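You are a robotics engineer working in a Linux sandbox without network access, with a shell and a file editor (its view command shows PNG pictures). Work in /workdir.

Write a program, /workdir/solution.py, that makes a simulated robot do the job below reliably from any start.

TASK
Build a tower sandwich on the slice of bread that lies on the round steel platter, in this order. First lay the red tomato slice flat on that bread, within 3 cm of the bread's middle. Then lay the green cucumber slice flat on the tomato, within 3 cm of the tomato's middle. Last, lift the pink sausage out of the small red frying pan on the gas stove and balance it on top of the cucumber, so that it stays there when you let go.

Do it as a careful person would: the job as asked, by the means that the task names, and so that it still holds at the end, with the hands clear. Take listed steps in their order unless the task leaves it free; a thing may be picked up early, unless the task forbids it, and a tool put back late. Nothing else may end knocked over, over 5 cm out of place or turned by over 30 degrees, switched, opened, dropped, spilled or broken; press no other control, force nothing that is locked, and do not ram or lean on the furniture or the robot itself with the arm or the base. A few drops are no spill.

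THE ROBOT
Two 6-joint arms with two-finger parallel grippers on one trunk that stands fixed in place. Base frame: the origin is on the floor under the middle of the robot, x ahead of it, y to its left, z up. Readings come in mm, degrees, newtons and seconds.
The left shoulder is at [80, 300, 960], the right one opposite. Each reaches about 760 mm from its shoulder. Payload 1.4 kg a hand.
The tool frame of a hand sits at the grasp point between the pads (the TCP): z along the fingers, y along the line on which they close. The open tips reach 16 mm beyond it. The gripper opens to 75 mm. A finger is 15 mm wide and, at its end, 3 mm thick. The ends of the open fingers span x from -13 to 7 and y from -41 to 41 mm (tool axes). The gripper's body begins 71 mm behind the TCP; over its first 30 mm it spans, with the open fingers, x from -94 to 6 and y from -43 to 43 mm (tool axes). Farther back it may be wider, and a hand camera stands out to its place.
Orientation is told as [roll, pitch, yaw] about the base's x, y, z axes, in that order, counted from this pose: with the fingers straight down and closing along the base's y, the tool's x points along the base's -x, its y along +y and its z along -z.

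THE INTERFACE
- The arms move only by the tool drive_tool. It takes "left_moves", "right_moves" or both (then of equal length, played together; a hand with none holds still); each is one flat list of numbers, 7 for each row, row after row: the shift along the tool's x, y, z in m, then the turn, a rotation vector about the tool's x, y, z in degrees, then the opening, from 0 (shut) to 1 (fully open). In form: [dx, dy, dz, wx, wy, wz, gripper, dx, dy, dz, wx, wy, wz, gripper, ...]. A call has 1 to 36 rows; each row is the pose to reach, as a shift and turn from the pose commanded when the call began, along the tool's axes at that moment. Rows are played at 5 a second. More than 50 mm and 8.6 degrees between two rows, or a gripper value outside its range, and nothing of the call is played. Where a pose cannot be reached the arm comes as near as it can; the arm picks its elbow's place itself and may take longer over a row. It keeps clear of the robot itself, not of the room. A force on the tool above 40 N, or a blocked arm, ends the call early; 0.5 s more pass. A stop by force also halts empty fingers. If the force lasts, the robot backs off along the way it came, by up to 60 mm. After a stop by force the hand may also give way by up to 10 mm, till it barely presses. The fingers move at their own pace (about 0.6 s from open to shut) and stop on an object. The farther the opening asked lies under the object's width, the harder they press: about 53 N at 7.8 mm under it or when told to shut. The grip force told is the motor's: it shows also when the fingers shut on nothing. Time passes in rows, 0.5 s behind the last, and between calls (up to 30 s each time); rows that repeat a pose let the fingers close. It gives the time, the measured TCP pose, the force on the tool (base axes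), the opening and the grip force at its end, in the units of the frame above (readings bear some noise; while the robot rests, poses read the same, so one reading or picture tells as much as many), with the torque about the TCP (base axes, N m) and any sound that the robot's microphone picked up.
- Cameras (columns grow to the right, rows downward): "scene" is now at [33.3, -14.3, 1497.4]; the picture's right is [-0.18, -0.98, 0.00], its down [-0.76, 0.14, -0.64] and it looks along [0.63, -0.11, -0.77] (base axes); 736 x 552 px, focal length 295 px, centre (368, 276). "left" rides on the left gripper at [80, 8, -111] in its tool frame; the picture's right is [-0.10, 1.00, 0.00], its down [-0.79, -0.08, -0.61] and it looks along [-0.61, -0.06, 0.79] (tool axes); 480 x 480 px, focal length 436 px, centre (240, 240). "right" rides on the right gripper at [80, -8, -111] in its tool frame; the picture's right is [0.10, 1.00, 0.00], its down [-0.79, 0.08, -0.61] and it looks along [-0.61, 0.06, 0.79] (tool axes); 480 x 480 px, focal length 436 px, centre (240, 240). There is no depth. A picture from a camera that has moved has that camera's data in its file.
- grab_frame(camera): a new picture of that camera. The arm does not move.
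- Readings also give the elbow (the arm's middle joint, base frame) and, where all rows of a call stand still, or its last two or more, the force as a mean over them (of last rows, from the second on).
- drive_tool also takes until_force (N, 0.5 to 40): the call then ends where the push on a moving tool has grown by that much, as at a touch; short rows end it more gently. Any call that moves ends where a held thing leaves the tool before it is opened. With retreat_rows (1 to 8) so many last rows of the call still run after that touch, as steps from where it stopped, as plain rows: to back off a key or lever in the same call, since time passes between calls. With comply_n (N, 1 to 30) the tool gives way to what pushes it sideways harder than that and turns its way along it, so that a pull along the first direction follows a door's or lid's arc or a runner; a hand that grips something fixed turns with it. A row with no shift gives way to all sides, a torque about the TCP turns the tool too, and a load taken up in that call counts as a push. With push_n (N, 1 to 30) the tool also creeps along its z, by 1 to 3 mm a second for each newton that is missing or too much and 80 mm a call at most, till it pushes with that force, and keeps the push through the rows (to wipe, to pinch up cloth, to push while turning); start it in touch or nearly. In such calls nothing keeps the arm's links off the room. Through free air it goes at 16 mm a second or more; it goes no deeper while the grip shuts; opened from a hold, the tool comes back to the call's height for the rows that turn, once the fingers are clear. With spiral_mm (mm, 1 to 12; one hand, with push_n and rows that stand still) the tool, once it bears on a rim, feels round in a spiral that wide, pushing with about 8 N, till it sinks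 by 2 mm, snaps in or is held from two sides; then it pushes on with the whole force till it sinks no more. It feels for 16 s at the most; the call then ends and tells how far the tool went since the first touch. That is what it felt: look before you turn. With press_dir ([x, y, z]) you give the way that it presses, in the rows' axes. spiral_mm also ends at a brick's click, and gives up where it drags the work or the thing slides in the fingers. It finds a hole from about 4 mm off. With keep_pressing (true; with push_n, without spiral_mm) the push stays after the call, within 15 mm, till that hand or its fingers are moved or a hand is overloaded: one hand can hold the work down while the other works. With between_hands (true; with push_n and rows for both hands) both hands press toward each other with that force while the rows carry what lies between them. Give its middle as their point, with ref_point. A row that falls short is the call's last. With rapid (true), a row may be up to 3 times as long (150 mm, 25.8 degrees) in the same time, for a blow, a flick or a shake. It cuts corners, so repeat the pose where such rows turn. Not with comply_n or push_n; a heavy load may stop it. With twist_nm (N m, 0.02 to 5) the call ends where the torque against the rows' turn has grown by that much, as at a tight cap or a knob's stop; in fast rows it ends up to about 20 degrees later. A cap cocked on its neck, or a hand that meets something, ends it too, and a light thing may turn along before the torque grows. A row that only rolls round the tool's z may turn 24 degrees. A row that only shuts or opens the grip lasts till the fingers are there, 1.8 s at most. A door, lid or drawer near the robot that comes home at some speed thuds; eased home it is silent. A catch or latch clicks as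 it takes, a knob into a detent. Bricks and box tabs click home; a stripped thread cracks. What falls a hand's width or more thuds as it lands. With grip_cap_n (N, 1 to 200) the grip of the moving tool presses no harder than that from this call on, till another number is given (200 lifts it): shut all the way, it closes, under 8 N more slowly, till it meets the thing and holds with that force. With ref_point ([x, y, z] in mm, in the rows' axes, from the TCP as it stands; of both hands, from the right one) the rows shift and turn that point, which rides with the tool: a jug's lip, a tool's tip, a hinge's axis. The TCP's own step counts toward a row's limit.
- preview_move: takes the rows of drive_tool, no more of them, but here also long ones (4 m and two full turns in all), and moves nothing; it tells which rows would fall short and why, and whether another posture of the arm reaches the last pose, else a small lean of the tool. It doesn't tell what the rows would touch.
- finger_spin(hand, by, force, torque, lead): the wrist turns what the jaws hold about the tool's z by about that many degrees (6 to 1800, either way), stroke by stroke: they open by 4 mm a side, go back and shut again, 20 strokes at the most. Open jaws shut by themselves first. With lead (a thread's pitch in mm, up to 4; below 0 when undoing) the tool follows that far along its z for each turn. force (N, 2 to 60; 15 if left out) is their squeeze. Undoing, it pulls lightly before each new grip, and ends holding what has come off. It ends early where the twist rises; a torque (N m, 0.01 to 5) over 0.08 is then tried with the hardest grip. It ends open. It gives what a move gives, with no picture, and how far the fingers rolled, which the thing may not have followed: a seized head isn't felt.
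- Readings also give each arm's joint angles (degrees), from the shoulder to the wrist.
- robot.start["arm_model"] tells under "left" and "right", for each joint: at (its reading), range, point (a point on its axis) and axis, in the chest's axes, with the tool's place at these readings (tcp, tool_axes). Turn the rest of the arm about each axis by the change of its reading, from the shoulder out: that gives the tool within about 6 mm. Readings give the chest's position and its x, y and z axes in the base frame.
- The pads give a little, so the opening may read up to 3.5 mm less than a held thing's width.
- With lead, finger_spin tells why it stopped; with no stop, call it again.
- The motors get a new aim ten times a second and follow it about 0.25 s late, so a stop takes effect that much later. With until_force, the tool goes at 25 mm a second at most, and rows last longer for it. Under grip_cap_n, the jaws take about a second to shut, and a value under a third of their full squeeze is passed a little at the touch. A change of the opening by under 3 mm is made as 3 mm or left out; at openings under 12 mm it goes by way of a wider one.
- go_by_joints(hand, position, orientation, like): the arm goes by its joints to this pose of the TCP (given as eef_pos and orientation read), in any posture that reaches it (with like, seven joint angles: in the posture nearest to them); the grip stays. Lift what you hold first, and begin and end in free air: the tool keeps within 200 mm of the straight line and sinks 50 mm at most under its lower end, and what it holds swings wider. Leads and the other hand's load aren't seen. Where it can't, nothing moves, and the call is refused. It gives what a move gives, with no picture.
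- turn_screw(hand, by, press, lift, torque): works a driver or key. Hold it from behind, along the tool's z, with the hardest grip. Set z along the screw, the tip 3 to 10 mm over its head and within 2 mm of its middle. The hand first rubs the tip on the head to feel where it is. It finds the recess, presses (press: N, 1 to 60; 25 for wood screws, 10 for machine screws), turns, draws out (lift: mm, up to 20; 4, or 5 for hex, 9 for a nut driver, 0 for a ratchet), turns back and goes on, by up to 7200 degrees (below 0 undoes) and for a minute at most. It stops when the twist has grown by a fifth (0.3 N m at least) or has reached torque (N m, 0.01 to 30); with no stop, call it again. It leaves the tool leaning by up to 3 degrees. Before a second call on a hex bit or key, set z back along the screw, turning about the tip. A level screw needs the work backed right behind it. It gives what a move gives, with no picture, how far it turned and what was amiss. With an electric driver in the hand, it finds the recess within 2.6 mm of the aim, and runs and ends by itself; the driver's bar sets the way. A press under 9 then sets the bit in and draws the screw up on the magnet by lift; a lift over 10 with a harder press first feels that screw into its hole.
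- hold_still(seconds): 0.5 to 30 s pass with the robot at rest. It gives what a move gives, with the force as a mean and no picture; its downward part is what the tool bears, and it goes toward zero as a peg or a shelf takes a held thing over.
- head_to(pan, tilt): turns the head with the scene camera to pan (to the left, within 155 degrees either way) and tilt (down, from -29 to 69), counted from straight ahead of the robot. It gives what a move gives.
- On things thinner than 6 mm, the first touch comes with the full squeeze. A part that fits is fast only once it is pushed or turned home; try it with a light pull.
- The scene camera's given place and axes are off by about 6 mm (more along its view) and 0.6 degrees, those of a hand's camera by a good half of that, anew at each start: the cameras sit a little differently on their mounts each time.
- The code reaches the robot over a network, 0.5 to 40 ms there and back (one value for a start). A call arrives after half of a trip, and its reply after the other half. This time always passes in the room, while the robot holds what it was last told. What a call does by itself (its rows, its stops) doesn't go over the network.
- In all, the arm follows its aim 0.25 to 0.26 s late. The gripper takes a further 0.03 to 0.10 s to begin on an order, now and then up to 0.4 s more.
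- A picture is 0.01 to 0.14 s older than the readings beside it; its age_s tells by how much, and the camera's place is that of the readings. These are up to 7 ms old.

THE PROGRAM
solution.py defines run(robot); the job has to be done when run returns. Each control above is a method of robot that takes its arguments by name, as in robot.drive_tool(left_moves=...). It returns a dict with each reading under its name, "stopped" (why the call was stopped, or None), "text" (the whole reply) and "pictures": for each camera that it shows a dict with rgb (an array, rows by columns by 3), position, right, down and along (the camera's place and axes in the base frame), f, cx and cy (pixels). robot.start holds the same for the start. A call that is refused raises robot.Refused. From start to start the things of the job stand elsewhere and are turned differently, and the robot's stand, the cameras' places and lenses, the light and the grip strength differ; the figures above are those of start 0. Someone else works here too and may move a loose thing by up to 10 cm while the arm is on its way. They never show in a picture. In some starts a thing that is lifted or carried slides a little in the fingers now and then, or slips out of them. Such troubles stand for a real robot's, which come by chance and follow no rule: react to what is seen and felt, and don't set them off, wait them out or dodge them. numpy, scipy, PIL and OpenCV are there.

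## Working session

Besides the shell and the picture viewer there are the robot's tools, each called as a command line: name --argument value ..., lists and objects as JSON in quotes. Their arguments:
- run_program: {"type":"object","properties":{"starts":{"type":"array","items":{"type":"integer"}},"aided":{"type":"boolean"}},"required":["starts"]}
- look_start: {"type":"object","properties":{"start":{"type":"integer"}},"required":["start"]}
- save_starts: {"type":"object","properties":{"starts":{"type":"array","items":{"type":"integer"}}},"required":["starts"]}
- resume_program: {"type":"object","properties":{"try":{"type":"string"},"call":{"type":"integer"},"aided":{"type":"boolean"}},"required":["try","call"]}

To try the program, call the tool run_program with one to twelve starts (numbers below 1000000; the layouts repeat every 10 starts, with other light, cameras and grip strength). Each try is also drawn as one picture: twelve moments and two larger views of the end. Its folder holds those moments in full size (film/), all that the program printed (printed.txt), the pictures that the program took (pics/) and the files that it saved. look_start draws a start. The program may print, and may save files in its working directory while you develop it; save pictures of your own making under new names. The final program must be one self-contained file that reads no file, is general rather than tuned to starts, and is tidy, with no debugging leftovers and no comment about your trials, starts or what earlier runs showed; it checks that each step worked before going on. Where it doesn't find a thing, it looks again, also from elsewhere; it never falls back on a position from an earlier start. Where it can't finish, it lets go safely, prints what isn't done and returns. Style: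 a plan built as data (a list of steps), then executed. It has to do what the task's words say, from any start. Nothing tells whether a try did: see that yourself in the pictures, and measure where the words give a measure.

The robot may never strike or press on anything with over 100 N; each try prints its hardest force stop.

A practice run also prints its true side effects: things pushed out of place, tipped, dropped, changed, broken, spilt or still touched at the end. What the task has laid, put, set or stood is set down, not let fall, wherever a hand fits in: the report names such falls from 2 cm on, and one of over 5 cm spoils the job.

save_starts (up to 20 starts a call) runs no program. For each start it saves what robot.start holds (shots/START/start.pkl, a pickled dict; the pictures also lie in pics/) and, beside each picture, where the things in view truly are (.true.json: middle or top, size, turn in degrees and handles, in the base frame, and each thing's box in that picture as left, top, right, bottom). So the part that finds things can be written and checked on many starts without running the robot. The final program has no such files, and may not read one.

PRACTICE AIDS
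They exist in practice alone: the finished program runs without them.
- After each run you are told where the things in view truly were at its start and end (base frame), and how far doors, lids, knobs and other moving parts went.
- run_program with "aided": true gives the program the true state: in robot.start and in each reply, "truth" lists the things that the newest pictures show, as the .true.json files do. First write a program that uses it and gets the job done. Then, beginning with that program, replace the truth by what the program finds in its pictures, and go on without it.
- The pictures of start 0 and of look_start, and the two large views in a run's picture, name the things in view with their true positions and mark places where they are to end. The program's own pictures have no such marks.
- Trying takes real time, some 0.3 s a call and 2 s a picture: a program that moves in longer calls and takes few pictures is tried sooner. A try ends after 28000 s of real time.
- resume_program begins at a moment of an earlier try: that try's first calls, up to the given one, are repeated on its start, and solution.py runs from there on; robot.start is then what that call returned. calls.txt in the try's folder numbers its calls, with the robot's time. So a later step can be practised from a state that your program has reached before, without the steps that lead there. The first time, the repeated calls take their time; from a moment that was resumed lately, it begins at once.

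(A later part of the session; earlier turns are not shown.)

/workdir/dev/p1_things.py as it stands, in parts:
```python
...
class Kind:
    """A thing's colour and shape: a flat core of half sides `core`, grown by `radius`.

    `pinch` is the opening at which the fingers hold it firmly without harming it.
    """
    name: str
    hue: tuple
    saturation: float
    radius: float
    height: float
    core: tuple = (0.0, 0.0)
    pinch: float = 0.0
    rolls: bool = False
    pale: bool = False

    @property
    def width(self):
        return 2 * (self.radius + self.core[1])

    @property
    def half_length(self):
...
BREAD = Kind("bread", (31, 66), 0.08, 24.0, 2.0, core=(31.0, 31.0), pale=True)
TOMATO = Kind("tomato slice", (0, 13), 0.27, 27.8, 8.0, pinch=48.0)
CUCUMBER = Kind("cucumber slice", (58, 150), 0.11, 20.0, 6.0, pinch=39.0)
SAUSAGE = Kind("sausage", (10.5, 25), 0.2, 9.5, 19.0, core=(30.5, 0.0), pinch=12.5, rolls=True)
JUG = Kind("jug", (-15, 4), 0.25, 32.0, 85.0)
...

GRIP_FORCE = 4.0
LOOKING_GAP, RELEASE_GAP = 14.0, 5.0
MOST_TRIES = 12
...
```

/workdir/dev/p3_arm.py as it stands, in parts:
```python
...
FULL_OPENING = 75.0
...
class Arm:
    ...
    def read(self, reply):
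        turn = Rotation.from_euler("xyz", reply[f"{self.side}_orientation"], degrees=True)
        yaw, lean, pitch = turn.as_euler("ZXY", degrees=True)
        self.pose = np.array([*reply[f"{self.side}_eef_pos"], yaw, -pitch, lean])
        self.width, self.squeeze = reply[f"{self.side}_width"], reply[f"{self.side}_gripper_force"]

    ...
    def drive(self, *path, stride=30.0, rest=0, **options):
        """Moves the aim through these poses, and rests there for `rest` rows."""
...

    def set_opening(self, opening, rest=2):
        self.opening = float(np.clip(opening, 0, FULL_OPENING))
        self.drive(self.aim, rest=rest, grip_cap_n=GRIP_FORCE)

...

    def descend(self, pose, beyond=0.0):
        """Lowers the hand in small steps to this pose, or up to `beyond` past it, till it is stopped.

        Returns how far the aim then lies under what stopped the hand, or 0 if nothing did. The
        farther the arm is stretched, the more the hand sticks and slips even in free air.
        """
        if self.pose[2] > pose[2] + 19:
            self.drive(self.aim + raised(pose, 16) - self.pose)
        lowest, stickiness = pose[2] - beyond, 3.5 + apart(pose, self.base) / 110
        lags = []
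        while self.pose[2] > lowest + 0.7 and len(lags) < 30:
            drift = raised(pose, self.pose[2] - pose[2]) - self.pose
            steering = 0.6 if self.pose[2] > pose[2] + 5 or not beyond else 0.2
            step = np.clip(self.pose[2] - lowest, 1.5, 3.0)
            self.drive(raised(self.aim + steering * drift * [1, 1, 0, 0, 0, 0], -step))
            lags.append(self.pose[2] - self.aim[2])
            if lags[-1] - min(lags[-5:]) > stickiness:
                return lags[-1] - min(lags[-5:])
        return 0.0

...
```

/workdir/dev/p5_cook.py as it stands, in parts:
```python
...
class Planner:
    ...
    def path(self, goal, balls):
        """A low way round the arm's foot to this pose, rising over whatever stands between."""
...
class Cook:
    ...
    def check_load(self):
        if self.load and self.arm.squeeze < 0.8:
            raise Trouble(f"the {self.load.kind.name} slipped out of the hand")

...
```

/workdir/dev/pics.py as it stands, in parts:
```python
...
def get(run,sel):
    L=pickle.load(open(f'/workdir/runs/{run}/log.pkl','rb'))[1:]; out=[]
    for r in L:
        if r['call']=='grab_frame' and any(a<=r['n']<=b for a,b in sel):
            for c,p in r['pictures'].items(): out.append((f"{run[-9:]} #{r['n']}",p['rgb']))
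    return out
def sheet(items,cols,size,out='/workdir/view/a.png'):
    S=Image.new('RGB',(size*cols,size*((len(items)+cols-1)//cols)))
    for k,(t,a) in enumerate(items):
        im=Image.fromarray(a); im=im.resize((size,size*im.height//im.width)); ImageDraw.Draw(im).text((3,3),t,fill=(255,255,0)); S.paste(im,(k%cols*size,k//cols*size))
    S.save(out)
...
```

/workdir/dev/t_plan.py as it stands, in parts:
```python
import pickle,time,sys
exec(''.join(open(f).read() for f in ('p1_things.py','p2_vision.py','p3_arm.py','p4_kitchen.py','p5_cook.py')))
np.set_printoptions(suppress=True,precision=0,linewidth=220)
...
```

```bash
cd /workdir/dev; python3 - <<'E'
import pickle,numpy as np
L=pickle.load(open('/workdir/runs/014_start8/log.pkl','rb'))[1:]
last=None
for r in L:
    if 85<=r['n']<=145:
        t=[t for t in r.get('truth') or [] if 'cucumber' in t['name']]
        s=str({k:v for k,v in t[0].items() if k not in('name','boxes','box')}) if t else None
        print(r['n'],r['call'][:5],r.get('right_eef_pos'),r.get('right_width'),r.get('right_gripper_force'),r.get('right_ft_force'),s if s!=last else '')
        last=s
E
ls /workdir/runs/014_start8/ /workdir/runs/014_start8/pics | head -60; cat pics.py
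```

```text
85 grab_ None None None None {'centre': [270.0, -170.0, 817.0], 'size': [42.0, 42.0, 6.0], 'yaw': 180.0, 'tilt': 0, 'foot_top_z': [814.0, 820.0]}
86 drive [266.2, -160.3, 851.6] 68.1 0.0 [-0.6, -1.1, 1.8] 
87 drive [264.3, -161.7, 848.7] 68.1 0.0 [0.2, 0.3, 1.2] 
88 drive [264.2, -162.1, 845.5] 68.1 0.1 [0.2, -0.4, 1.7] 
89 drive [264.0, -162.3, 842.7] 68.1 0.0 [0.1, 0.0, 1.8] 
90 drive [263.5, -162.2, 839.3] 68.1 0.1 [-0.5, 0.1, 1.7] 
91 drive [263.9, -162.0, 836.1] 68.1 0.0 [1.2, -0.9, 1.4] 
92 drive [263.0, -162.3, 833.0] 68.1 0.0 [1.2, 0.4, 1.9] 
93 drive [263.7, -161.7, 830.6] 68.1 0.1 [0.1, -0.4, 2.0] 
94 drive [264.0, -161.7, 830.4] 68.1 0.1 [0.0, -0.9, 5.0] 
95 drive [264.1, -161.7, 830.1] 68.1 0.0 [0.2, -1.3, 6.4] 
96 drive [263.5, -162.4, 830.8] 68.1 0.0 [-0.1, -1.1, 1.7] 
97 drive [263.2, -162.0, 830.7] 44.0 0.0 [0.6, 0.4, 1.5] 
98 drive [263.2, -161.9, 830.7] 38.5 0.0 [0.7, 0.7, 1.8] 
99 drive [263.3, -162.1, 830.8] 38.5 0.1 [-1.0, 0.0, 0.5] 
100 drive [263.3, -162.2, 830.8] 56.6 0.0 [1.0, 0.1, -0.3] 
101 drive [261.7, -164.0, 856.4] 56.6 0.0 [1.5, 0.9, -3.3] 
102 drive [263.3, -182.1, 1017.0] 56.6 0.0 [-0.9, 1.3, -1.6] 
103 drive [68.7, -537.8, 1020.4] 56.6 0.0 [0.3, -3.9, 2.7] 
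104 head_ [68.7, -537.7, 1020.4] 56.6 0.0 [-0.4, -4.3, 2.1] 
105 grab_ None None None None 
106 drive [68.7, -536.3, 1019.3] 67.7 0.0 [0.1, -2.3, 0.4] 
107 drive [257.5, -193.5, 885.2] 67.7 0.1 [-0.1, -0.5, 1.0] 
108 grab_ None None None None 
109 drive [275.2, -153.9, 852.9] 67.7 0.0 [-2.8, -2.3, 0.1] 
110 grab_ None None None None 
111 drive [267.3, -156.9, 838.9] 67.7 0.0 [4.5, 2.5, 0.6] 
112 drive [265.9, -157.9, 836.6] 67.7 0.1 [0.7, 0.2, 0.5] 
113 drive [265.8, -158.2, 834.9] 67.7 0.0 [0.2, 0.1, 1.3] 
114 drive [265.2, -158.3, 832.0] 67.7 0.2 [-0.2, -0.5, 2.3] 
115 drive [265.4, -157.7, 830.2] 67.7 0.0 [2.9, 0.7, 1.4] 
116 drive [265.7, -157.7, 829.8] 67.3 0.1 [1.7, 0.2, 5.9] 
117 drive [266.2, -158.7, 829.3] 67.3 0.0 [0.4, 1.2, 7.5] 
118 drive [265.6, -158.6, 830.0] 67.3 0.0 [1.6, 0.8, 1.8] 
119 drive [265.8, -159.4, 830.0] 43.7 0.4 [0.1, -0.6, 2.4] 
120 drive [266.0, -159.7, 829.9] 40.0 0.3 [-0.9, -1.5, 2.7] {'centre': [271.0, -170.0, 817.0], 'size': [42.0, 42.0, 6.0], 'yaw': -180.0, 'tilt': 0, 'foot_top_z': [814.0, 820.0]}
121 drive [266.0, -159.5, 829.9] 36.6 3.6 [-0.9, -1.6, 2.1] {'centre': [272.0, -171.0, 817.0], 'size': [42.0, 42.0, 6.0], 'yaw': -180.0, 'tilt': 0, 'foot_top_z': [814.0, 820.0]}
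122 drive [262.2, -162.5, 862.8] 36.6 3.6 [0.0, 0.7, -2.4] {'centre': [268.0, -174.0, 849.0], 'size': [42.0, 42.0, 6.0], 'yaw': -180.0, 'tilt': 1, 'foot_top_z': [846.0, 853.0]}
123 drive [306.9, 39.6, 891.6] 36.6 3.4 [-3.5, -6.5, -1.5] {'centre': [314.0, 27.0, 875.0], 'size': [42.0, 42.0, 6.0], 'yaw': 112.0, 'tilt': 5, 'foot_top_z': [870.0, 880.0]}
124 grab_ None None None None 
125 grab_ None None None None 
126 drive [307.8, 40.5, 887.5] 36.6 4.0 [-4.1, -4.7, -0.9] {'centre': [314.0, 28.0, 871.0], 'size': [42.0, 42.0, 6.0], 'yaw': 112.0, 'tilt': 5, 'foot_top_z': [866.0, 876.0]}
127 drive [308.8, 41.3, 885.3] 36.6 4.0 [-2.8, -5.1, -1.9] {'centre': [315.0, 28.0, 869.0], 'size': [42.0, 42.0, 6.0], 'yaw': 112.0, 'tilt': 5, 'foot_top_z': [864.0, 874.0]}
128 drive [309.3, 41.7, 882.8] 36.6 4.1 [-3.6, -4.7, -1.3] {'centre': [315.0, 29.0, 867.0], 'size': [42.0, 42.0, 6.0], 'yaw': 112.0, 'tilt': 5, 'foot_top_z': [862.0, 872.0]}
129 drive [311.2, 42.6, 881.2] 36.6 3.9 [-0.9, -1.9, 1.7] {'centre': [317.0, 30.0, 865.0], 'size': [42.0, 42.0, 6.0], 'yaw': 112.0, 'tilt': 5, 'foot_top_z': [860.0, 870.0]}
130 drive [311.5, 43.4, 879.0] 36.6 3.5 [-0.1, 0.0, 0.9] {'centre': [317.0, 31.0, 863.0], 'size': [42.0, 42.0, 6.0], 'yaw': 112.0, 'tilt': 5, 'foot_top_z': [858.0, 868.0]}
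131 drive [310.5, 41.9, 874.3] 36.6 3.2 [1.5, 1.1, 1.6] {'centre': [316.0, 29.0, 858.0], 'size': [42.0, 42.0, 6.0], 'yaw': 112.0, 'tilt': 5, 'foot_top_z': [853.0, 863.0]}
132 grab_ None None None None 
133 grab_ None None None None 
134 drive [311.2, 41.4, 871.6] 36.6 3.2 [0.6, 0.4, 1.2] {'centre': [316.0, 29.0, 855.0], 'size': [42.0, 42.0, 6.0], 'yaw': 112.0, 'tilt': 5, 'foot_top_z': [850.0, 861.0]}
135 drive [312.2, 39.9, 868.4] 36.6 3.9 [3.3, 5.5, 2.0] {'centre': [316.0, 28.0, 852.0], 'size': [42.0, 42.0, 6.0], 'yaw': 112.0, 'tilt': 5, 'foot_top_z': [847.0, 857.0]}
136 drive [312.6, 38.8, 865.3] 36.6 3.4 [5.1, 6.1, 1.5] {'centre': [317.0, 27.0, 849.0], 'size': [42.0, 42.0, 6.0], 'yaw': 112.0, 'tilt': 5, 'foot_top_z': [844.0, 854.0]}
137 drive [312.3, 38.0, 863.4] 36.6 3.8 [0.5, -0.5, 1.5] {'centre': [317.0, 26.0, 848.0], 'size': [42.0, 42.0, 6.0], 'yaw': 112.0, 'tilt': 5, 'foot_top_z': [842.0, 853.0]}
138 drive [312.2, 37.8, 863.3] 45.5 0.0 [-3.0, -2.7, -1.0] {'centre': [317.0, 26.0, 842.0], 'size': [42.0, 42.0, 6.0], 'yaw': 112.0, 'tilt': 0, 'foot_top_z': [838.0, 845.0]}
139 drive [312.9, 38.1, 862.1] 57.4 0.0 [-1.3, -1.2, 0.4] 
140 drive [311.4, 36.3, 893.9] 57.4 0.1 [-0.9, -1.3, -3.4] 
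141 drive [311.4, 36.1, 894.5] 74.4 0.1 [-1.3, -1.4, -1.8] 
142 drive [262.3, -9.2, 905.3] 74.4 0.1 [0.5, 0.7, -0.1] 
143 grab_ None None None None 
144 drive [262.0, -182.8, 1019.4] 74.4 0.0 [-3.8, -1.2, -2.2] 
145 drive [67.7, -536.6, 1018.5] 74.4 0.1 [0.7, -2.3, 2.0] 
/workdir/runs/014_start8/:
calls.txt
debug.txt
film
film.png
log.pkl
pics
printed.txt
solution.py

/workdir/runs/014_start8/pics:
000_left.json
000_left.png
000_right.json
000_right.png
000_scene.json
000_scene.png
005_scene.json
005_scene.png
011_right.json
011_right.png
013_right.json
013_right.png
037_scene.json
037_scene.png
041_right.json
041_right.png
043_right.json
043_right.png
063_left.json
063_left.png
064_right.json
064_right.png
066_left.json
066_left.png
067_right.json
067_right.png
069_left.json
069_left.png
070_right.json
070_right.png
078_left.json
078_left.png
079_right.json
079_right.png
091_right.json
091_right.png
097_scene.json
097_scene.png
101_right.json
101_right.png
103_right.json
103_right.png
126_scene.json
126_scene.png
130_right.json
130_right.png
132_right.json
132_right.png
148_left.json
# usage: pics.py run_dir out cols size n1 n2 ...   (call numbers as in debug.txt; a-b = range)
import sys,pickle,numpy as np
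from PIL import Image,ImageDraw
def get(run,sel):
    L=pickle.load(open(f'/workdir/runs/{run}/log.pkl','rb'))[1:]; out=[]
    for r in L:
        if r['call']=='grab_frame' and any(a<=r['n']<=b for a,b in sel):
            for c,p in r['pictures'].items(): out.append((f"{run[-9:]} #{r['n']}",p['rgb']))
    return out
def sheet(items,cols,size,out='/workdir/view/a.png'):
    S=Image.new('RGB',(size*cols,size*((len(items)+cols-1)//cols)))
    for k,(t,a) in enumerate(items):
        im=Image.fromarray(a); im=im.resize((size,size*im.height//im.width)); ImageDraw.Draw(im).text((3,3),t,fill=(255,255,0)); S.paste(im,(k%cols*size,k//cols*size))
    S.save(out)
if __name__=='__main__':
    sel=[(int(x.split('-')[0]),int(x.split('-')[-1])) for x in sys.argv[4:]]
    sheet(get(sys.argv[1],sel),int(sys.argv[2]),int(sys.argv[3]))
```

```bash
cd /workdir/dev; python3 pics.py 014_start8 3 420 85-85 110-110 124-125 132-133
```

```text
(no output)
```

View /workdir/view/a.png

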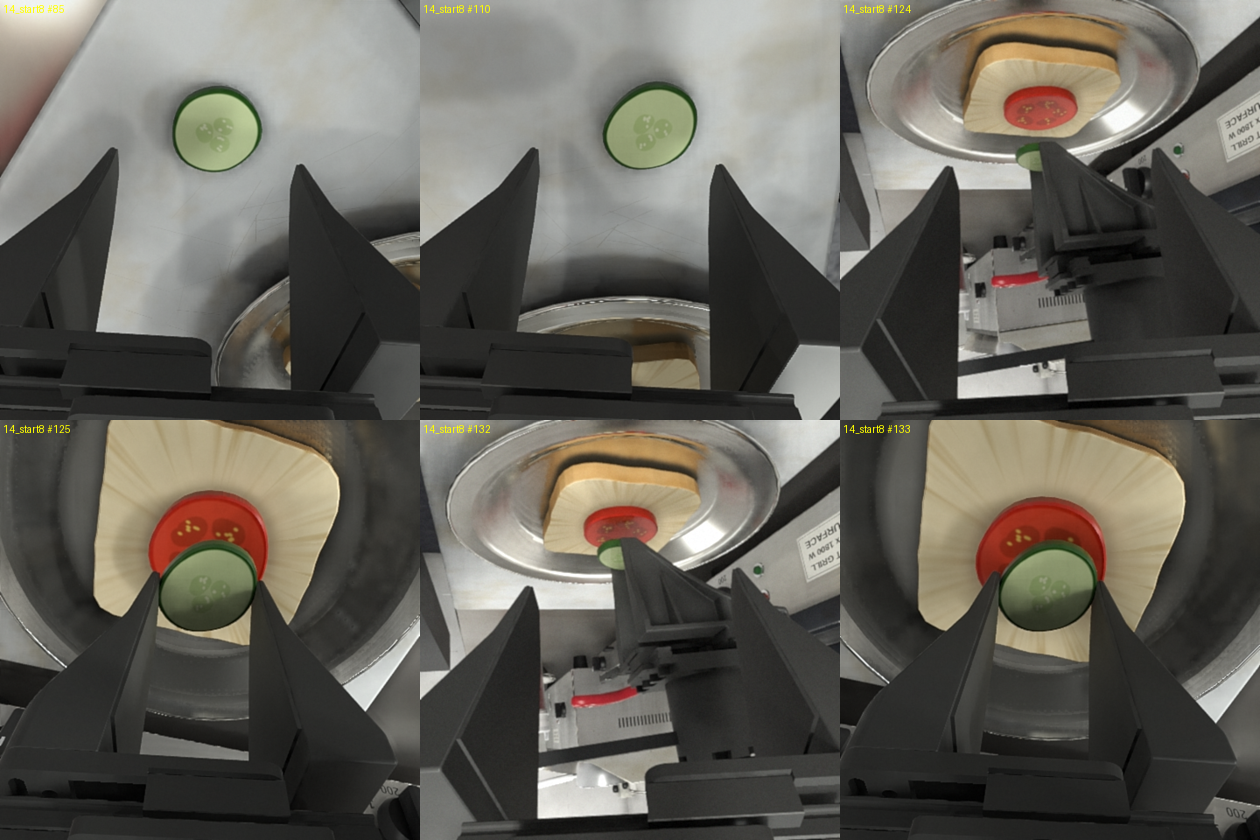

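```bash
cd /workdir/dev; grep -n "grab_frame" /workdir/runs/014_start8/calls.txt | head -20 | cut -c1-120; sed -n 125,150p /workdir/runs/014_start8/calls.txt | cut -c1-110; printf 'def run(robot):\n    robot.hold_still(seconds=0.5)\n' > ../solution.py
```

```text
4:4 10.7 s grab_frame
8:8 24.0 s grab_frame
10:10 25.7 s grab_frame
30:30 48.3 s grab_frame
33:33 53.5 s grab_frame
35:35 56.0 s grab_frame
51:51 76.8 s grab_frame
52:52 77.0 s grab_frame
54:54 78.7 s grab_frame
55:55 78.9 s grab_frame
57:57 80.3 s grab_frame
58:58 80.5 s grab_frame
65:65 84.9 s grab_frame
66:66 85.0 s grab_frame
76:76 96.3 s grab_frame
80:80 105.1 s grab_frame
83:83 112.9 s grab_frame
85:85 114.9 s grab_frame
105:105 138.5 s grab_frame
108:108 146.4 s grab_frame
125 166.5 s grab_frame
126 167.3 s drive_tool
127 168.0 s drive_tool
128 168.8 s drive_tool
129 169.5 s drive_tool
130 170.2 s drive_tool
131 170.9 s drive_tool
132 170.9 s grab_frame
133 171.0 s grab_frame
134 171.8 s drive_tool
135 172.5 s drive_tool
136 173.2 s drive_tool
137 173.9 s drive_tool
138 175.6 s drive_tool
139 177.0 s drive_tool
140 178.7 s drive_tool
141 179.6 s drive_tool
142 183.4 s drive_tool
143 183.5 s grab_frame
144 186.9 s drive_tool
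145 191.2 s drive_tool
146 192.3 s head_to
147 192.3 s grab_frame
148 194.8 s drive_tool
149 203.1 s drive_tool
150 203.1 s grab_frame
```

resume_program --try "014_start8" --call 122 --aided true

```text
start 8: the program ran to its end; ended at 164 s after 1 calls; force stops 0; side effects: cucumber broken; cucumber is still touched; picture: runs/015_start8/film.png
truly, at the start (base frame, mm): slice of tomato middle [224.0, -364.0, 804.0], turned 73.0 degrees; slice of bread middle [318.0, 23.0, 824.0]; slice of cucumber middle [270.0, -170.0, 817.0], turned 180.0 degrees; steel platter middle [318.0, 25.0, 825.0], turned 180.0 degrees; chopping board middle [313.0, -38.0, 807.0], turned 180.0 degrees; drip tray middle [479.0, 96.0, 915.0], turned 180.0 degrees; right press dial middle [461.0, -65.0, 864.0], turned to 0.0 degrees (shut 0.0, open 240.0); left press dial middle [461.0, 200.0, 864.0], turned to 0.0 degrees (shut 0.0, open 240.0); red frying pan middle [501.0, -270.0, 920.0], turned 174.0 degrees; cartridge lever middle [455.0, -457.0, 828.0], slid to 30.0 (shut 0.0, open 30.0); gas stove middle [601.0, -379.0, 844.0], turned 180.0 degrees; right press lid middle [670.0, -28.0, 1058.0], turned to 20.5 degrees (shut 0.0, open 42.0); stove knob middle [454.0, -525.0, 846.0], turned to 0.0 degrees (shut 0.0, open 150.0); left press lid middle [667.0, 216.0, 1051.0], turned to 17.5 degrees (shut 0.0, open 42.0)
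truly, at the end (base frame, mm): slice of tomato middle [318.0, 26.0, 835.0], turned 160.0 degrees; slice of bread middle [318.0, 23.0, 824.0]; slice of cucumber middle [268.0, -174.0, 849.0], turned -180.0 degrees; sausage middle [588.0, -298.0, 903.0]; chopping board middle [313.0, -38.0, 807.0], turned 180.0 degrees; steel platter middle [318.0, 25.0, 825.0], turned 180.0 degrees; left press dial middle [461.0, 200.0, 864.0], turned to 0.0 degrees (shut 0.0, open 240.0); right press dial middle [461.0, -65.0, 864.0], turned to 0.0 degrees (shut 0.0, open 240.0); drip tray middle [479.0, 96.0, 915.0], turned 180.0 degrees; slice of bread middle [570.0, 163.0, 966.0]; slice of bread middle [569.0, 163.0, 979.0]; slice of bread middle [569.0, 164.0, 991.0]; red frying pan middle [501.0, -270.0, 920.0], turned 174.0 degrees; slice of bread middle [568.0, 163.0, 1004.0]; gas stove middle [601.0, -379.0, 844.0], turned 180.0 degrees; left press lid middle [667.0, 216.0, 1051.0], turned to 17.5 degrees (shut 0.0, open 42.0)
truly, parts that move: right press dial turns from 0 (shut) to 240 (open) degrees: 0 at the start, 0 to 0 on the way, 0 at the end; left press dial turns from 0 (shut) to 240 (open) degrees: 0 at the start, 0 to 0 on the way, 0 at the end; cartridge lever slides from 0 (shut) to 30 (open) mm: 30 at the start, 30 to 30 on the way, 30 at the end; right press lid turns from 0 (shut) to 42 (open) degrees: 20.5 at the start, 20.5 to 20.5 on the way, 20.5 at the end; stove knob turns from 0 (shut) to 150 (open) degrees: 0 at the start, 0 to 0 on the way, 0 at the end; left press lid turns from 0 (shut) to 42 (open) degrees: 17.5 at the start, 17.5 to 17.5 on the way, 17.5 at the end; right counter drawer slides from 0 (shut) to 380 (open) mm: 0 at the start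, 0 to 0 on the way, 0 at the end; cartridge cover turns from 0 (shut) to 92 (open) degrees: -0 at the start, -0 to -0 on the way, -0 at the end
```

resume_program --try "014_start8" --call 118 --aided true

```text
start 8: the program ran to its end; ended at 157 s after 1 calls; force stops 0; side effects: cucumber broken; board is still touched; picture: runs/016_start8/film.png
truly, at the start (base frame, mm): slice of tomato middle [224.0, -364.0, 804.0], turned 73.0 degrees; slice of bread middle [318.0, 23.0, 824.0]; slice of cucumber middle [270.0, -170.0, 817.0], turned 180.0 degrees; steel platter middle [318.0, 25.0, 825.0], turned 180.0 degrees; chopping board middle [313.0, -38.0, 807.0], turned 180.0 degrees; drip tray middle [479.0, 96.0, 915.0], turned 180.0 degrees; right press dial middle [461.0, -65.0, 864.0], turned to 0.0 degrees (shut 0.0, open 240.0); left press dial middle [461.0, 200.0, 864.0], turned to 0.0 degrees (shut 0.0, open 240.0); red frying pan middle [501.0, -270.0, 920.0], turned 174.0 degrees; cartridge lever middle [455.0, -457.0, 828.0], slid to 30.0 (shut 0.0, open 30.0); gas stove middle [601.0, -379.0, 844.0], turned 180.0 degrees; right press lid middle [670.0, -28.0, 1058.0], turned to 20.5 degrees (shut 0.0, open 42.0); stove knob middle [454.0, -525.0, 846.0], turned to 0.0 degrees (shut 0.0, open 150.0); left press lid middle [667.0, 216.0, 1051.0], turned to 17.5 degrees (shut 0.0, open 42.0)
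truly, at the end (base frame, mm): slice of tomato middle [319.0, 26.0, 835.0], turned 160.0 degrees; slice of bread middle [318.0, 23.0, 824.0]; slice of cucumber middle [270.0, -170.0, 817.0], turned 180.0 degrees; sausage middle [588.0, -298.0, 903.0]; chopping board middle [313.0, -38.0, 807.0], turned 180.0 degrees; steel platter middle [318.0, 25.0, 825.0], turned 180.0 degrees; left press dial middle [461.0, 200.0, 864.0], turned to 0.0 degrees (shut 0.0, open 240.0); right press dial middle [461.0, -65.0, 864.0], turned to 0.0 degrees (shut 0.0, open 240.0); drip tray middle [479.0, 96.0, 915.0], turned 180.0 degrees; slice of bread middle [570.0, 163.0, 966.0]; slice of bread middle [569.0, 163.0, 979.0]; slice of bread middle [569.0, 164.0, 991.0]; slice of bread middle [568.0, 163.0, 1004.0]; red frying pan middle [501.0, -270.0, 920.0], turned 174.0 degrees; gas stove middle [601.0, -379.0, 844.0], turned 180.0 degrees; left press lid middle [667.0, 216.0, 1051.0], turned to 17.5 degrees (shut 0.0, open 42.0)
truly, parts that move: right press dial turns from 0 (shut) to 240 (open) degrees: 0 at the start, 0 to 0 on the way, 0 at the end; left press dial turns from 0 (shut) to 240 (open) degrees: 0 at the start, 0 to 0 on the way, 0 at the end; cartridge lever slides from 0 (shut) to 30 (open) mm: 30 at the start, 30 to 30 on the way, 30 at the end; right press lid turns from 0 (shut) to 42 (open) degrees: 20.5 at the start, 20.5 to 20.5 on the way, 20.5 at the end; stove knob turns from 0 (shut) to 150 (open) degrees: 0 at the start, 0 to 0 on the way, 0 at the end; left press lid turns from 0 (shut) to 42 (open) degrees: 17.5 at the start, 17.5 to 17.5 on the way, 17.5 at the end; right counter drawer slides from 0 (shut) to 380 (open) mm: 0 at the start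, 0 to 0 on the way, 0 at the end; cartridge cover turns from 0 (shut) to 92 (open) degrees: -0 at the start, -0 to -0 on the way, -0 at the end
```

resume_program --try "014_start8" --call 97 --aided true

```text
start 8: the program ran to its end; ended at 126 s after 1 calls; force stops 0; side effects: none; picture: runs/017_start8/film.png
truly, at the start (base frame, mm): slice of tomato middle [224.0, -364.0, 804.0], turned 73.0 degrees; slice of bread middle [318.0, 23.0, 824.0]; slice of cucumber middle [270.0, -170.0, 817.0], turned 180.0 degrees; steel platter middle [318.0, 25.0, 825.0], turned 180.0 degrees; chopping board middle [313.0, -38.0, 807.0], turned 180.0 degrees; drip tray middle [479.0, 96.0, 915.0], turned 180.0 degrees; right press dial middle [461.0, -65.0, 864.0], turned to 0.0 degrees (shut 0.0, open 240.0); left press dial middle [461.0, 200.0, 864.0], turned to 0.0 degrees (shut 0.0, open 240.0); red frying pan middle [501.0, -270.0, 920.0], turned 174.0 degrees; cartridge lever middle [455.0, -457.0, 828.0], slid to 30.0 (shut 0.0, open 30.0); gas stove middle [601.0, -379.0, 844.0], turned 180.0 degrees; right press lid middle [670.0, -28.0, 1058.0], turned to 20.5 degrees (shut 0.0, open 42.0); stove knob middle [454.0, -525.0, 846.0], turned to 0.0 degrees (shut 0.0, open 150.0); left press lid middle [667.0, 216.0, 1051.0], turned to 17.5 degrees (shut 0.0, open 42.0)
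truly, at the end (base frame, mm): slice of tomato middle [319.0, 26.0, 835.0], turned 160.0 degrees; slice of bread middle [318.0, 24.0, 824.0]; slice of cucumber middle [270.0, -170.0, 817.0], turned 180.0 degrees; sausage middle [588.0, -298.0, 903.0]; chopping board middle [313.0, -38.0, 807.0], turned 180.0 degrees; steel platter middle [318.0, 25.0, 825.0], turned 180.0 degrees; left press dial middle [461.0, 200.0, 864.0], turned to 0.0 degrees (shut 0.0, open 240.0); right press dial middle [461.0, -65.0, 864.0], turned to 0.0 degrees (shut 0.0, open 240.0); drip tray middle [479.0, 96.0, 915.0], turned 180.0 degrees; slice of bread middle [570.0, 163.0, 966.0]; slice of bread middle [569.0, 163.0, 979.0]; slice of bread middle [569.0, 164.0, 991.0]; slice of bread middle [568.0, 163.0, 1004.0]; red frying pan middle [501.0, -270.0, 920.0], turned 174.0 degrees; gas stove middle [601.0, -379.0, 844.0], turned 180.0 degrees; left press lid middle [667.0, 216.0, 1051.0], turned to 17.5 degrees (shut 0.0, open 42.0)
truly, parts that move: right press dial turns from 0 (shut) to 240 (open) degrees: 0 at the start, 0 to 0 on the way, 0 at the end; left press dial turns from 0 (shut) to 240 (open) degrees: 0 at the start, 0 to 0 on the way, 0 at the end; cartridge lever slides from 0 (shut) to 30 (open) mm: 30 at the start, 30 to 30 on the way, 30 at the end; right press lid turns from 0 (shut) to 42 (open) degrees: 20.5 at the start, 20.5 to 20.5 on the way, 20.5 at the end; stove knob turns from 0 (shut) to 150 (open) degrees: 0 at the start, 0 to 0 on the way, 0 at the end; left press lid turns from 0 (shut) to 42 (open) degrees: 17.5 at the start, 17.5 to 17.5 on the way, 17.5 at the end; right counter drawer slides from 0 (shut) to 380 (open) mm: 0 at the start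, 0 to 0 on the way, 0 at the end; cartridge cover turns from 0 (shut) to 92 (open) degrees: -0 at the start, -0 to -0 on the way, -0 at the end
```

```bash
cd /workdir/dev; cat > ../solution.py <<'E'
import numpy as np
def run(robot):
    def go(w,n=3,cap=4):
        r=robot.drive_tool(right_moves=[0,0,0,0,0,0,w/75]*n,grip_cap_n=cap); return r
    out=[]
    for w in np.arange(43,37.9,-0.5):
        a=go(w+4); r=go(w,4); h=robot.hold_still(seconds=0.5)
        out.append(f"{w}:{a['right_width']}>{r['right_width']}/{r['right_gripper_force']}>{h['right_width']}/{h['right_gripper_force']}{'!' if r['stopped'] else ''}")
    print(' '.join(out))
E
```

```text
(no output)
```

resume_program --try "014_start8" --call 97 --aided true

```text
start 8: the program ran to its end; ended at 164 s after 33 calls; force stops 0; side effects: cucumber broken; picture: runs/018_start8/film.png
truly, at the start (base frame, mm): slice of tomato middle [224.0, -364.0, 804.0], turned 73.0 degrees; slice of bread middle [318.0, 23.0, 824.0]; slice of cucumber middle [270.0, -170.0, 817.0], turned 180.0 degrees; steel platter middle [318.0, 25.0, 825.0], turned 180.0 degrees; chopping board middle [313.0, -38.0, 807.0], turned 180.0 degrees; drip tray middle [479.0, 96.0, 915.0], turned 180.0 degrees; right press dial middle [461.0, -65.0, 864.0], turned to 0.0 degrees (shut 0.0, open 240.0); left press dial middle [461.0, 200.0, 864.0], turned to 0.0 degrees (shut 0.0, open 240.0); red frying pan middle [501.0, -270.0, 920.0], turned 174.0 degrees; cartridge lever middle [455.0, -457.0, 828.0], slid to 30.0 (shut 0.0, open 30.0); gas stove middle [601.0, -379.0, 844.0], turned 180.0 degrees; right press lid middle [670.0, -28.0, 1058.0], turned to 20.5 degrees (shut 0.0, open 42.0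); stove knob middle [454.0, -525.0, 846.0], turned to 0.0 degrees (shut 0.0, open 150.0); left press lid middle [667.0, 216.0, 1051.0], turned to 17.5 degrees (shut 0.0, open 42.0)
truly, at the end (base frame, mm): slice of tomato middle [318.0, 26.0, 835.0], turned 160.0 degrees; slice of bread middle [318.0, 24.0, 824.0]; slice of cucumber middle [271.0, -171.0, 817.0], turned -180.0 degrees; sausage middle [588.0, -298.0, 903.0]; chopping board middle [313.0, -38.0, 807.0], turned 180.0 degrees; steel platter middle [318.0, 25.0, 825.0], turned 180.0 degrees; left press dial middle [461.0, 200.0, 864.0], turned to 0.0 degrees (shut 0.0, open 240.0); right press dial middle [461.0, -65.0, 864.0], turned to 0.0 degrees (shut 0.0, open 240.0); drip tray middle [479.0, 96.0, 915.0], turned 180.0 degrees; slice of bread middle [570.0, 163.0, 966.0]; slice of bread middle [569.0, 163.0, 979.0]; slice of bread middle [569.0, 164.0, 991.0]; slice of bread middle [568.0, 163.0, 1004.0]; red frying pan middle [501.0, -270.0, 920.0], turned 174.0 degrees; gas stove middle [601.0, -379.0, 844.0], turned 180.0 degrees; left press lid middle [667.0, 216.0, 1051.0], turned to 17.5 degrees (shut 0.0, open 42.0)
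truly, parts that move: right press dial turns from 0 (shut) to 240 (open) degrees: 0 at the start, 0 to 0 on the way, 0 at the end; left press dial turns from 0 (shut) to 240 (open) degrees: 0 at the start, 0 to 0 on the way, 0 at the end; cartridge lever slides from 0 (shut) to 30 (open) mm: 30 at the start, 30 to 30 on the way, 30 at the end; right press lid turns from 0 (shut) to 42 (open) degrees: 20.5 at the start, 20.5 to 20.5 on the way, 20.5 at the end; stove knob turns from 0 (shut) to 150 (open) degrees: 0 at the start, 0 to 0 on the way, 0 at the end; left press lid turns from 0 (shut) to 42 (open) degrees: 17.5 at the start, 17.5 to 17.5 on the way, 17.5 at the end
43.0:47.0>42.9/0.2>42.9/0.1 42.5:47.0>42.9/0.1>42.9/0.0 42.0:45.9>42.9/0.1>42.9/0.0 41.5:45.9>40.3/2.5>40.3/2.5 41.0:45.1>40.0/3.9>40.0/3.3 40.5:44.8>39.6/4.4>39.6/3.8 40.0:43.7>40.3/3.1>40.3/2.8 39.5:43.3>39.6/0.1>39.6/0.0! 39.0:42.5>39.6/0.1>39.6/0.2 38.5:42.5>36.6/0.1>36.6/0.1 38.0:41.8>38.9/0.0>38.9/0.1
```

```bash
cd /workdir/dev; grep -n "GRIP_FORCE\|grip_cap" old1/*.py | head; cat > ../solution.py <<'E'
import numpy as np
def run(robot):
    def go(w,n=3,cap=4):
        r=robot.drive_tool(right_moves=[0,0,0,0,0,0,w/75]*n,grip_cap_n=cap); return r
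    for cap in (1,1.5,2,2.5,3,4,5,6):
        out=[]
        for k in range(6):
            a=go(46+k*0.7,2,cap); r=go(0,2,cap); h=robot.hold_still(seconds=1)
            out.append(f"{r['t']-a['t']:.1f}s {r['right_width']}/{r['right_gripper_force']}>{h['right_width']}/{h['right_gripper_force']}{'!' if r['stopped'] else ''}")
        print(cap,' | '.join(out))
        if h['right_width']<38: break
E
```

```text
old1/p1_things.py:82:GRIP_FORCE = 4.5
old1/p3_arm.py:143:        self.drive(self.aim, rest=rest, grip_cap_n=GRIP_FORCE)
```

resume_program --try "014_start8" --call 97 --aided true

```text
start 8: the program ran to its end; ended at 221 s after 72 calls; force stops 0; side effects: board is still touched; cucumber is still touched; picture: runs/019_start8/film.png
truly, at the start (base frame, mm): slice of tomato middle [224.0, -364.0, 804.0], turned 73.0 degrees; slice of bread middle [318.0, 23.0, 824.0]; slice of cucumber middle [270.0, -170.0, 817.0], turned 180.0 degrees; steel platter middle [318.0, 25.0, 825.0], turned 180.0 degrees; chopping board middle [313.0, -38.0, 807.0], turned 180.0 degrees; drip tray middle [479.0, 96.0, 915.0], turned 180.0 degrees; right press dial middle [461.0, -65.0, 864.0], turned to 0.0 degrees (shut 0.0, open 240.0); left press dial middle [461.0, 200.0, 864.0], turned to 0.0 degrees (shut 0.0, open 240.0); red frying pan middle [501.0, -270.0, 920.0], turned 174.0 degrees; cartridge lever middle [455.0, -457.0, 828.0], slid to 30.0 (shut 0.0, open 30.0); gas stove middle [601.0, -379.0, 844.0], turned 180.0 degrees; right press lid middle [670.0, -28.0, 1058.0], turned to 20.5 degrees (shut 0.0, open 42.0); stove knob middle [454.0, -525.0, 846.0], turned to 0.0 degrees (shut 0.0, open 150.0); left press lid middle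 [667.0, 216.0, 1051.0], turned to 17.5 degrees (shut 0.0, open 42.0)
truly, at the end (base frame, mm): slice of tomato middle [318.0, 26.0, 835.0], turned 160.0 degrees; slice of bread middle [318.0, 24.0, 824.0]; slice of cucumber middle [270.0, -171.0, 817.0], turned -178.0 degrees; sausage middle [588.0, -298.0, 903.0]; chopping board middle [313.0, -38.0, 807.0], turned 180.0 degrees; steel platter middle [318.0, 25.0, 825.0], turned 180.0 degrees; left press dial middle [461.0, 200.0, 864.0], turned to 0.0 degrees (shut 0.0, open 240.0); right press dial middle [461.0, -65.0, 864.0], turned to 0.0 degrees (shut 0.0, open 240.0); drip tray middle [479.0, 96.0, 915.0], turned 180.0 degrees; slice of bread middle [570.0, 163.0, 966.0]; slice of bread middle [569.0, 163.0, 979.0]; slice of bread middle [569.0, 164.0, 991.0]; slice of bread middle [568.0, 163.0, 1004.0]; red frying pan middle [501.0, -270.0, 920.0], turned 174.0 degrees; gas stove middle [601.0, -379.0, 844.0], turned 180.0 degrees; left press lid middle [667.0, 216.0, 1051.0], turned to 17.5 degrees (shut 0.0, open 42.0)
truly, parts that move: right press dial turns from 0 (shut) to 240 (open) degrees: 0 at the start, 0 to 0 on the way, 0 at the end; left press dial turns from 0 (shut) to 240 (open) degrees: 0 at the start, 0 to 0 on the way, 0 at the end; cartridge lever slides from 0 (shut) to 30 (open) mm: 30 at the start, 30 to 30 on the way, 30 at the end; right press lid turns from 0 (shut) to 42 (open) degrees: 20.5 at the start, 20.5 to 20.5 on the way, 20.5 at the end; stove knob turns from 0 (shut) to 150 (open) degrees: 0 at the start, 0 to 0 on the way, 0 at the end; left press lid turns from 0 (shut) to 42 (open) degrees: 17.5 at the start, 17.5 to 17.5 on the way, 17.5 at the end
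1 1.3s 40.3/2.5>40.3/2.3 | 1.3s 40.0/3.5>40.0/2.9 | 1.2s 41.1/1.2>41.1/1.0 | 1.5s 40.0/4.0>40.0/3.7 | 1.6s 39.6/4.2>39.6/3.9 | 1.3s 41.1/1.5>41.1/1.5
1.5 1.3s 39.6/4.3>39.6/4.1 | 1.3s 41.1/1.5>41.1/1.6 | 1.3s 41.1/1.1>41.1/1.1 | 1.3s 40.0/4.1>40.0/3.9 | 1.3s 40.3/2.8>40.3/2.5 | 1.6s 40.7/2.0>40.7/2.1
2 1.3s 40.0/3.3>40.0/3.3 | 1.3s 38.9/8.3>37.0/5.3 | 1.3s 38.5/1.7>38.5/2.5 | 1.5s 37.4/4.9>37.4/4.7 | 1.8s 37.7/3.5>37.7/2.5 | 1.5s 38.1/2.5>38.1/2.3
2.5 1.4s 37.7/2.8>37.7/3.2 | 1.3s 38.1/1.9>38.1/2.2 | 1.5s 38.5/1.7>38.5/1.2 | 1.5s 37.4/4.0>37.4/4.7 | 1.5s 37.4/4.5>37.4/4.6 | 1.5s 37.7/2.2>37.7/3.4
```

```bash
cd /workdir/dev; python3 - <<'E'
import re
s=open('p1_things.py').read()
s=s.replace("`pinch` is the opening at which the fingers hold it firmly without harming it.","The fingers hold it with the force `squeeze`, at an opening of about `pinched`.")
s=s.replace("    pinch: float = 0.0\n","    squeeze: float = 0.0\n    pinched: float = 0.0\n")
s=s.replace("pinch=48.0","squeeze=2.5, pinched=50.0").replace("pinch=39.0","squeeze=1.2, pinched=40.0").replace("pinch=12.5, rolls","squeeze=3.0, pinched=13.0, rolls")
s=s.replace("GRIP_FORCE = 4.0\n","")
open('p1_things.py','w').write(s)
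s=open('p3_arm.py').read()
a=s.index("    def set_opening"); b=s.index("    def descend")
s=s[:a]+'''    def set_opening(self, opening, rest=2, force=4.0):
        self.opening = float(np.clip(opening, 0, FULL_OPENING))
        self.drive(self.aim, rest=rest, grip_cap_n=force)

    def pinch(self, kind):
        """Closes the fingers slowly on a soft thing; tells if they hold it."""
        self.set_opening(kind.width + 7, rest=1)
        for _ in range(4):
            before = self.width
            self.set_opening(0, force=kind.squeeze)
            if self.width > before - 1:
                break
        return self.holds(kind)

    def holds(self, kind):
        return kind.pinched - 6 < self.width < kind.width + 3

'''+s[b:]
open('p3_arm.py','w').write(s)
s=open('p5_cook.py').read()
s=s.replace("if self.load and self.arm.squeeze < 0.8:","if self.load and not self.arm.holds(self.load.kind):")
open('p5_cook.py','w').write(s)
E
grep -v "^  #" ../runs/014_start0/debug.txt | cut -c1-170 | sed -n '/#2[5-9][0-9] pic scene/,$p' | sed 's/  */ /g' | tail -52
```

```text
(no output)
```

```bash
cd /workdir/dev; grep -v "^  #\|PATH" ../runs/014_start4/debug.txt | cut -c1-170 | sed 's/  */ /g' | tail -62 | head -42;  grep -v "^  #\|PATH" ../runs/014_start0/debug.txt | cut -c1-170 | sed 's/  */ /g' | head -45
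```

```text
#163 pic scene
recognise sausage [ 740.4 -295.2 902.5] y140 m1.00 err[ 2.4 2.8 -0.5]
recognise jug [ 448.1 -617.8 849.3] y9 m0.83 err
VIEW [ 621.4 -296.1 1032.2 0.4 40. 0. ]
#166 pic right
sight sausage [ 750.1 -294.2 912.5] y138 m1.00 err[12.1 3.8 9.5]
grip TROUBLE the hand has no way to take the sausage where it lies
#172 pic scene
recognise sausage [ 740.4 -295.2 902.5] y140 m1.00 err[ 2.4 2.8 -0.5]
recognise jug [ 448.4 -617.2 849.3] y1 m0.83 err
VIEW [ 621.4 -296.1 1032.2 0.4 40. 0. ]
#175 pic right
sight sausage [ 749.5 -294.4 912.7] y138 m1.00 err[11.5 3.6 9.7]
grip TROUBLE the hand has no way to take the sausage where it lies
#181 pic scene
recognise sausage [ 740.8 -295.8 902.5] y139 m1.00 err[ 2.8 2.2 -0.5]
recognise jug [ 448.3 -616.9 849.3] y1 m0.89 err
VIEW [ 596.7 -296.7 1048.6 0.4 40. 0. ]
#184 pic right
sight sausage [ 752.4 -294.2 911.6] y138 m1.00 err[14.4 3.8 8.6]
GRIP [ 741.4 -293.3 926.7 -42.4 51. 24. ]
#186 pic right
sight sausage [ 748.6 -301. 912.7] y137 m0.81 err[10.6 -3. 9.7]
GRIP [ 737.7 -300.1 927.8 -42.4 51. 24. ]
DOWN [ 737.3 -303.1 941.1 -42.5 51.8 24.9] off [-0.4 -3. 13.3] press 10.3 tip 916.4 {'sau': [738.0, -298.0, 903.0]}
DOWN [ 736.4 -303. 944.6 -42.1 51.7 24.7] off [2.5 1.2 4.4] press 10.1 tip 923.9 {'sau': [738.0, -298.0, 903.0]}
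PINCH sau False 10.0 0.0 moved [0. 0. 0.]
#206 pic scene
recognise sausage [ 740.4 -295.2 902.5] y140 m1.00 err[ 2.4 2.8 -0.5]
recognise jug [ 447.7 -616.7 849.3] y2 m0.83 err
VIEW [ 621.4 -296.1 1032.2 0.4 40. 0. ]
#209 pic right
sight sausage [ 750.1 -294.1 912.7] y138 m1.00 err[12.1 3.9 9.7]
grip TROUBLE the hand has no way to take the sausage where it lies
#215 pic scene
recognise sausage [ 740.9 -295.8 902.5] y139 m1.00 err[ 2.9 2.2 -0.5]
recognise jug [ 447.9 -618. 849.3] y-0 m0.81 err
VIEW [ 596.7 -296.7 1048.6 0.4 40. 0. ]
#218 pic right
sight sausage [ 752.7 -293.4 911.6] y138 m1.00 err[14.7 4.6 8.6]
grip TROUBLE the hand has no way to take the sausage where it lies
#224 pic scene
#4 pic scene
recognise bread None
recognise tomato slice None
recognise cucumber slice None
recognise sausage [ 766.1 -350.7 902.5] y139 m1.00 err[28.1 -2.7 -0.5]
recognise jug [ 456.3 -676. 849.6] y-38 m0.83 err
#6 pic scene
recognise bread None
recognise tomato slice None
recognise cucumber slice None
#8 pic scene
recognise bread None
recognise tomato slice None
recognise cucumber slice None
#11 pic right
recognise bread None
recognise tomato slice [ 405. -430.5 805.6] y-0 m1.00 err[-5. 8.5 1.6]
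recognise cucumber slice None
#13 pic right
recognise bread [473.2 -26.2 826.8] y91 m0.73 err[5.2 0.8 2.8]
recognise cucumber slice [ 418.7 -216.5 808.8] y-11 m1.00 err[-1.3 3.5 -8.2]
VIEW [ 378.5 -420.5 877.9 -20.7 10. 0. ]
#18 pic right
sight tomato slice [ 409.9 -432.9 798.7] y5 m1.00 err[-0.1 6.1 -5.3]
GRIP [ 408.3 -432.3 812. -20.8 15. 0. ]
#20 pic right
sight tomato slice [ 411.8 -433.4 798.4] y-4 m1.00 err[ 1.8 5.6 -5.6]
GRIP [ 410.2 -432.8 811.6 -20.8 15. 0. ]
DOWN [ 411. -432.8 814.8 -20.9 15.3 -0.1] off [0.8 0. 3.2] press 7.1 tip 797.5 {'tom': [410.0, -439.0, 804.0]}
#31 !! stopped in row 5 (right hand): the held thing left the tool; the commanded pose is now the measured one []
drive TROUBLE stopped in row 5 (right hand): the held thing left the tool
pinch TROUBLE stopped in row 5 (right hand): the held thing left the tool
#38 pic scene
recognise tomato slice [ 495.5 -747.9 811.1] y-68 m0.61 err[ 85.5 -312.9 7.1]
recognise cucumber slice None
recognise sausage [ 766.3 -349.3 902.5] y139 m1.00 err[28.3 -1.3 -0.5]
recognise jug [ 457. -676.2 849.6] y34 m0.81 err
viewpoint TROUBLE the hand camera has no view of the tomato slice
#44 pic scene
recognise tomato slice [ 457.6 -670.4 811.1] y-14 m0.61 err[ 47.6 -235.4 7.1]
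recognise cucumber slice None
recognise sausage [ 766.1 -349.5 902.5] y139 m1.00 err[28.1 -1.5 -0.5]
recognise jug [ 457.1 -676.5 849.6] y34 m0.83 err
viewpoint TROUBLE the hand camera has no view of the tomato slice
#50 pic scene
```

```bash
cd /workdir/dev; grep -n "sausage\|GRIP\|VIEW\|pic right" ../runs/014_start0/debug.txt | tail -24 | cut -c1-150 | sed 's/  */ /g'; python3 - <<'E'
import sys; sys.path.insert(0,'.')
from pics import *
import re
ns=[int(m) for m in re.findall(r'#(\d+) pic right',open('/workdir/runs/014_start0/debug.txt').read())][-2:]
sheet(get('014_start0',[(38,38)]+[(n,n) for n in ns])+get('014_start4',[(166,166),(184,186)]),3,480)
E
```

```text
431:#290 pic right
441:VIEW [444.1 -43.7 894.9 33.6 10. 0. ]
444:#299 pic right
453:recognise sausage [ 765.9 -350.7 902.5] y139 m1.00 err[27.9 -2.7 -0.5]
456:VIEW [ 572. -336.8 1081.3 -4.1 40. 0. ]
459:#306 pic right
460:sight sausage [ 732.8 -342.6 897.4] y140 m1.00 err[-5.2 5.4 -5.6]
461:GRIP [ 719.1 -331.2 902. -39.8 60. 0. ]
464:#308 pic right
465:sight sausage None
473:recognise sausage [ 765.5 -348.9 902.5] y140 m1.00 err[27.5 -0.9 -0.5]
476:VIEW [ 571.5 -335.5 1081.3 -4. 40. 0. ]
479:#318 pic right
480:sight sausage [ 732.1 -342.8 897.8] y140 m1.00 err[-5.9 5.2 -5.2]
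481:GRIP [ 718.4 -331.5 902.3 -39.6 60. 0. ]
484:#320 pic right
485:sight sausage None
493:recognise sausage [ 765.5 -349.5 902.5] y141 m1.00 err[27.5 -1.5 -0.5]
496:VIEW [ 571.5 -335.9 1081.3 -4. 40. 0. ]
499:#330 pic right
500:sight sausage [ 732.4 -342.6 897.4] y140 m1.00 err[-5.6 5.4 -5.6]
501:GRIP [ 718.7 -331.2 902. -39.6 60. 0. ]
504:#332 pic right
505:sight sausage None
```

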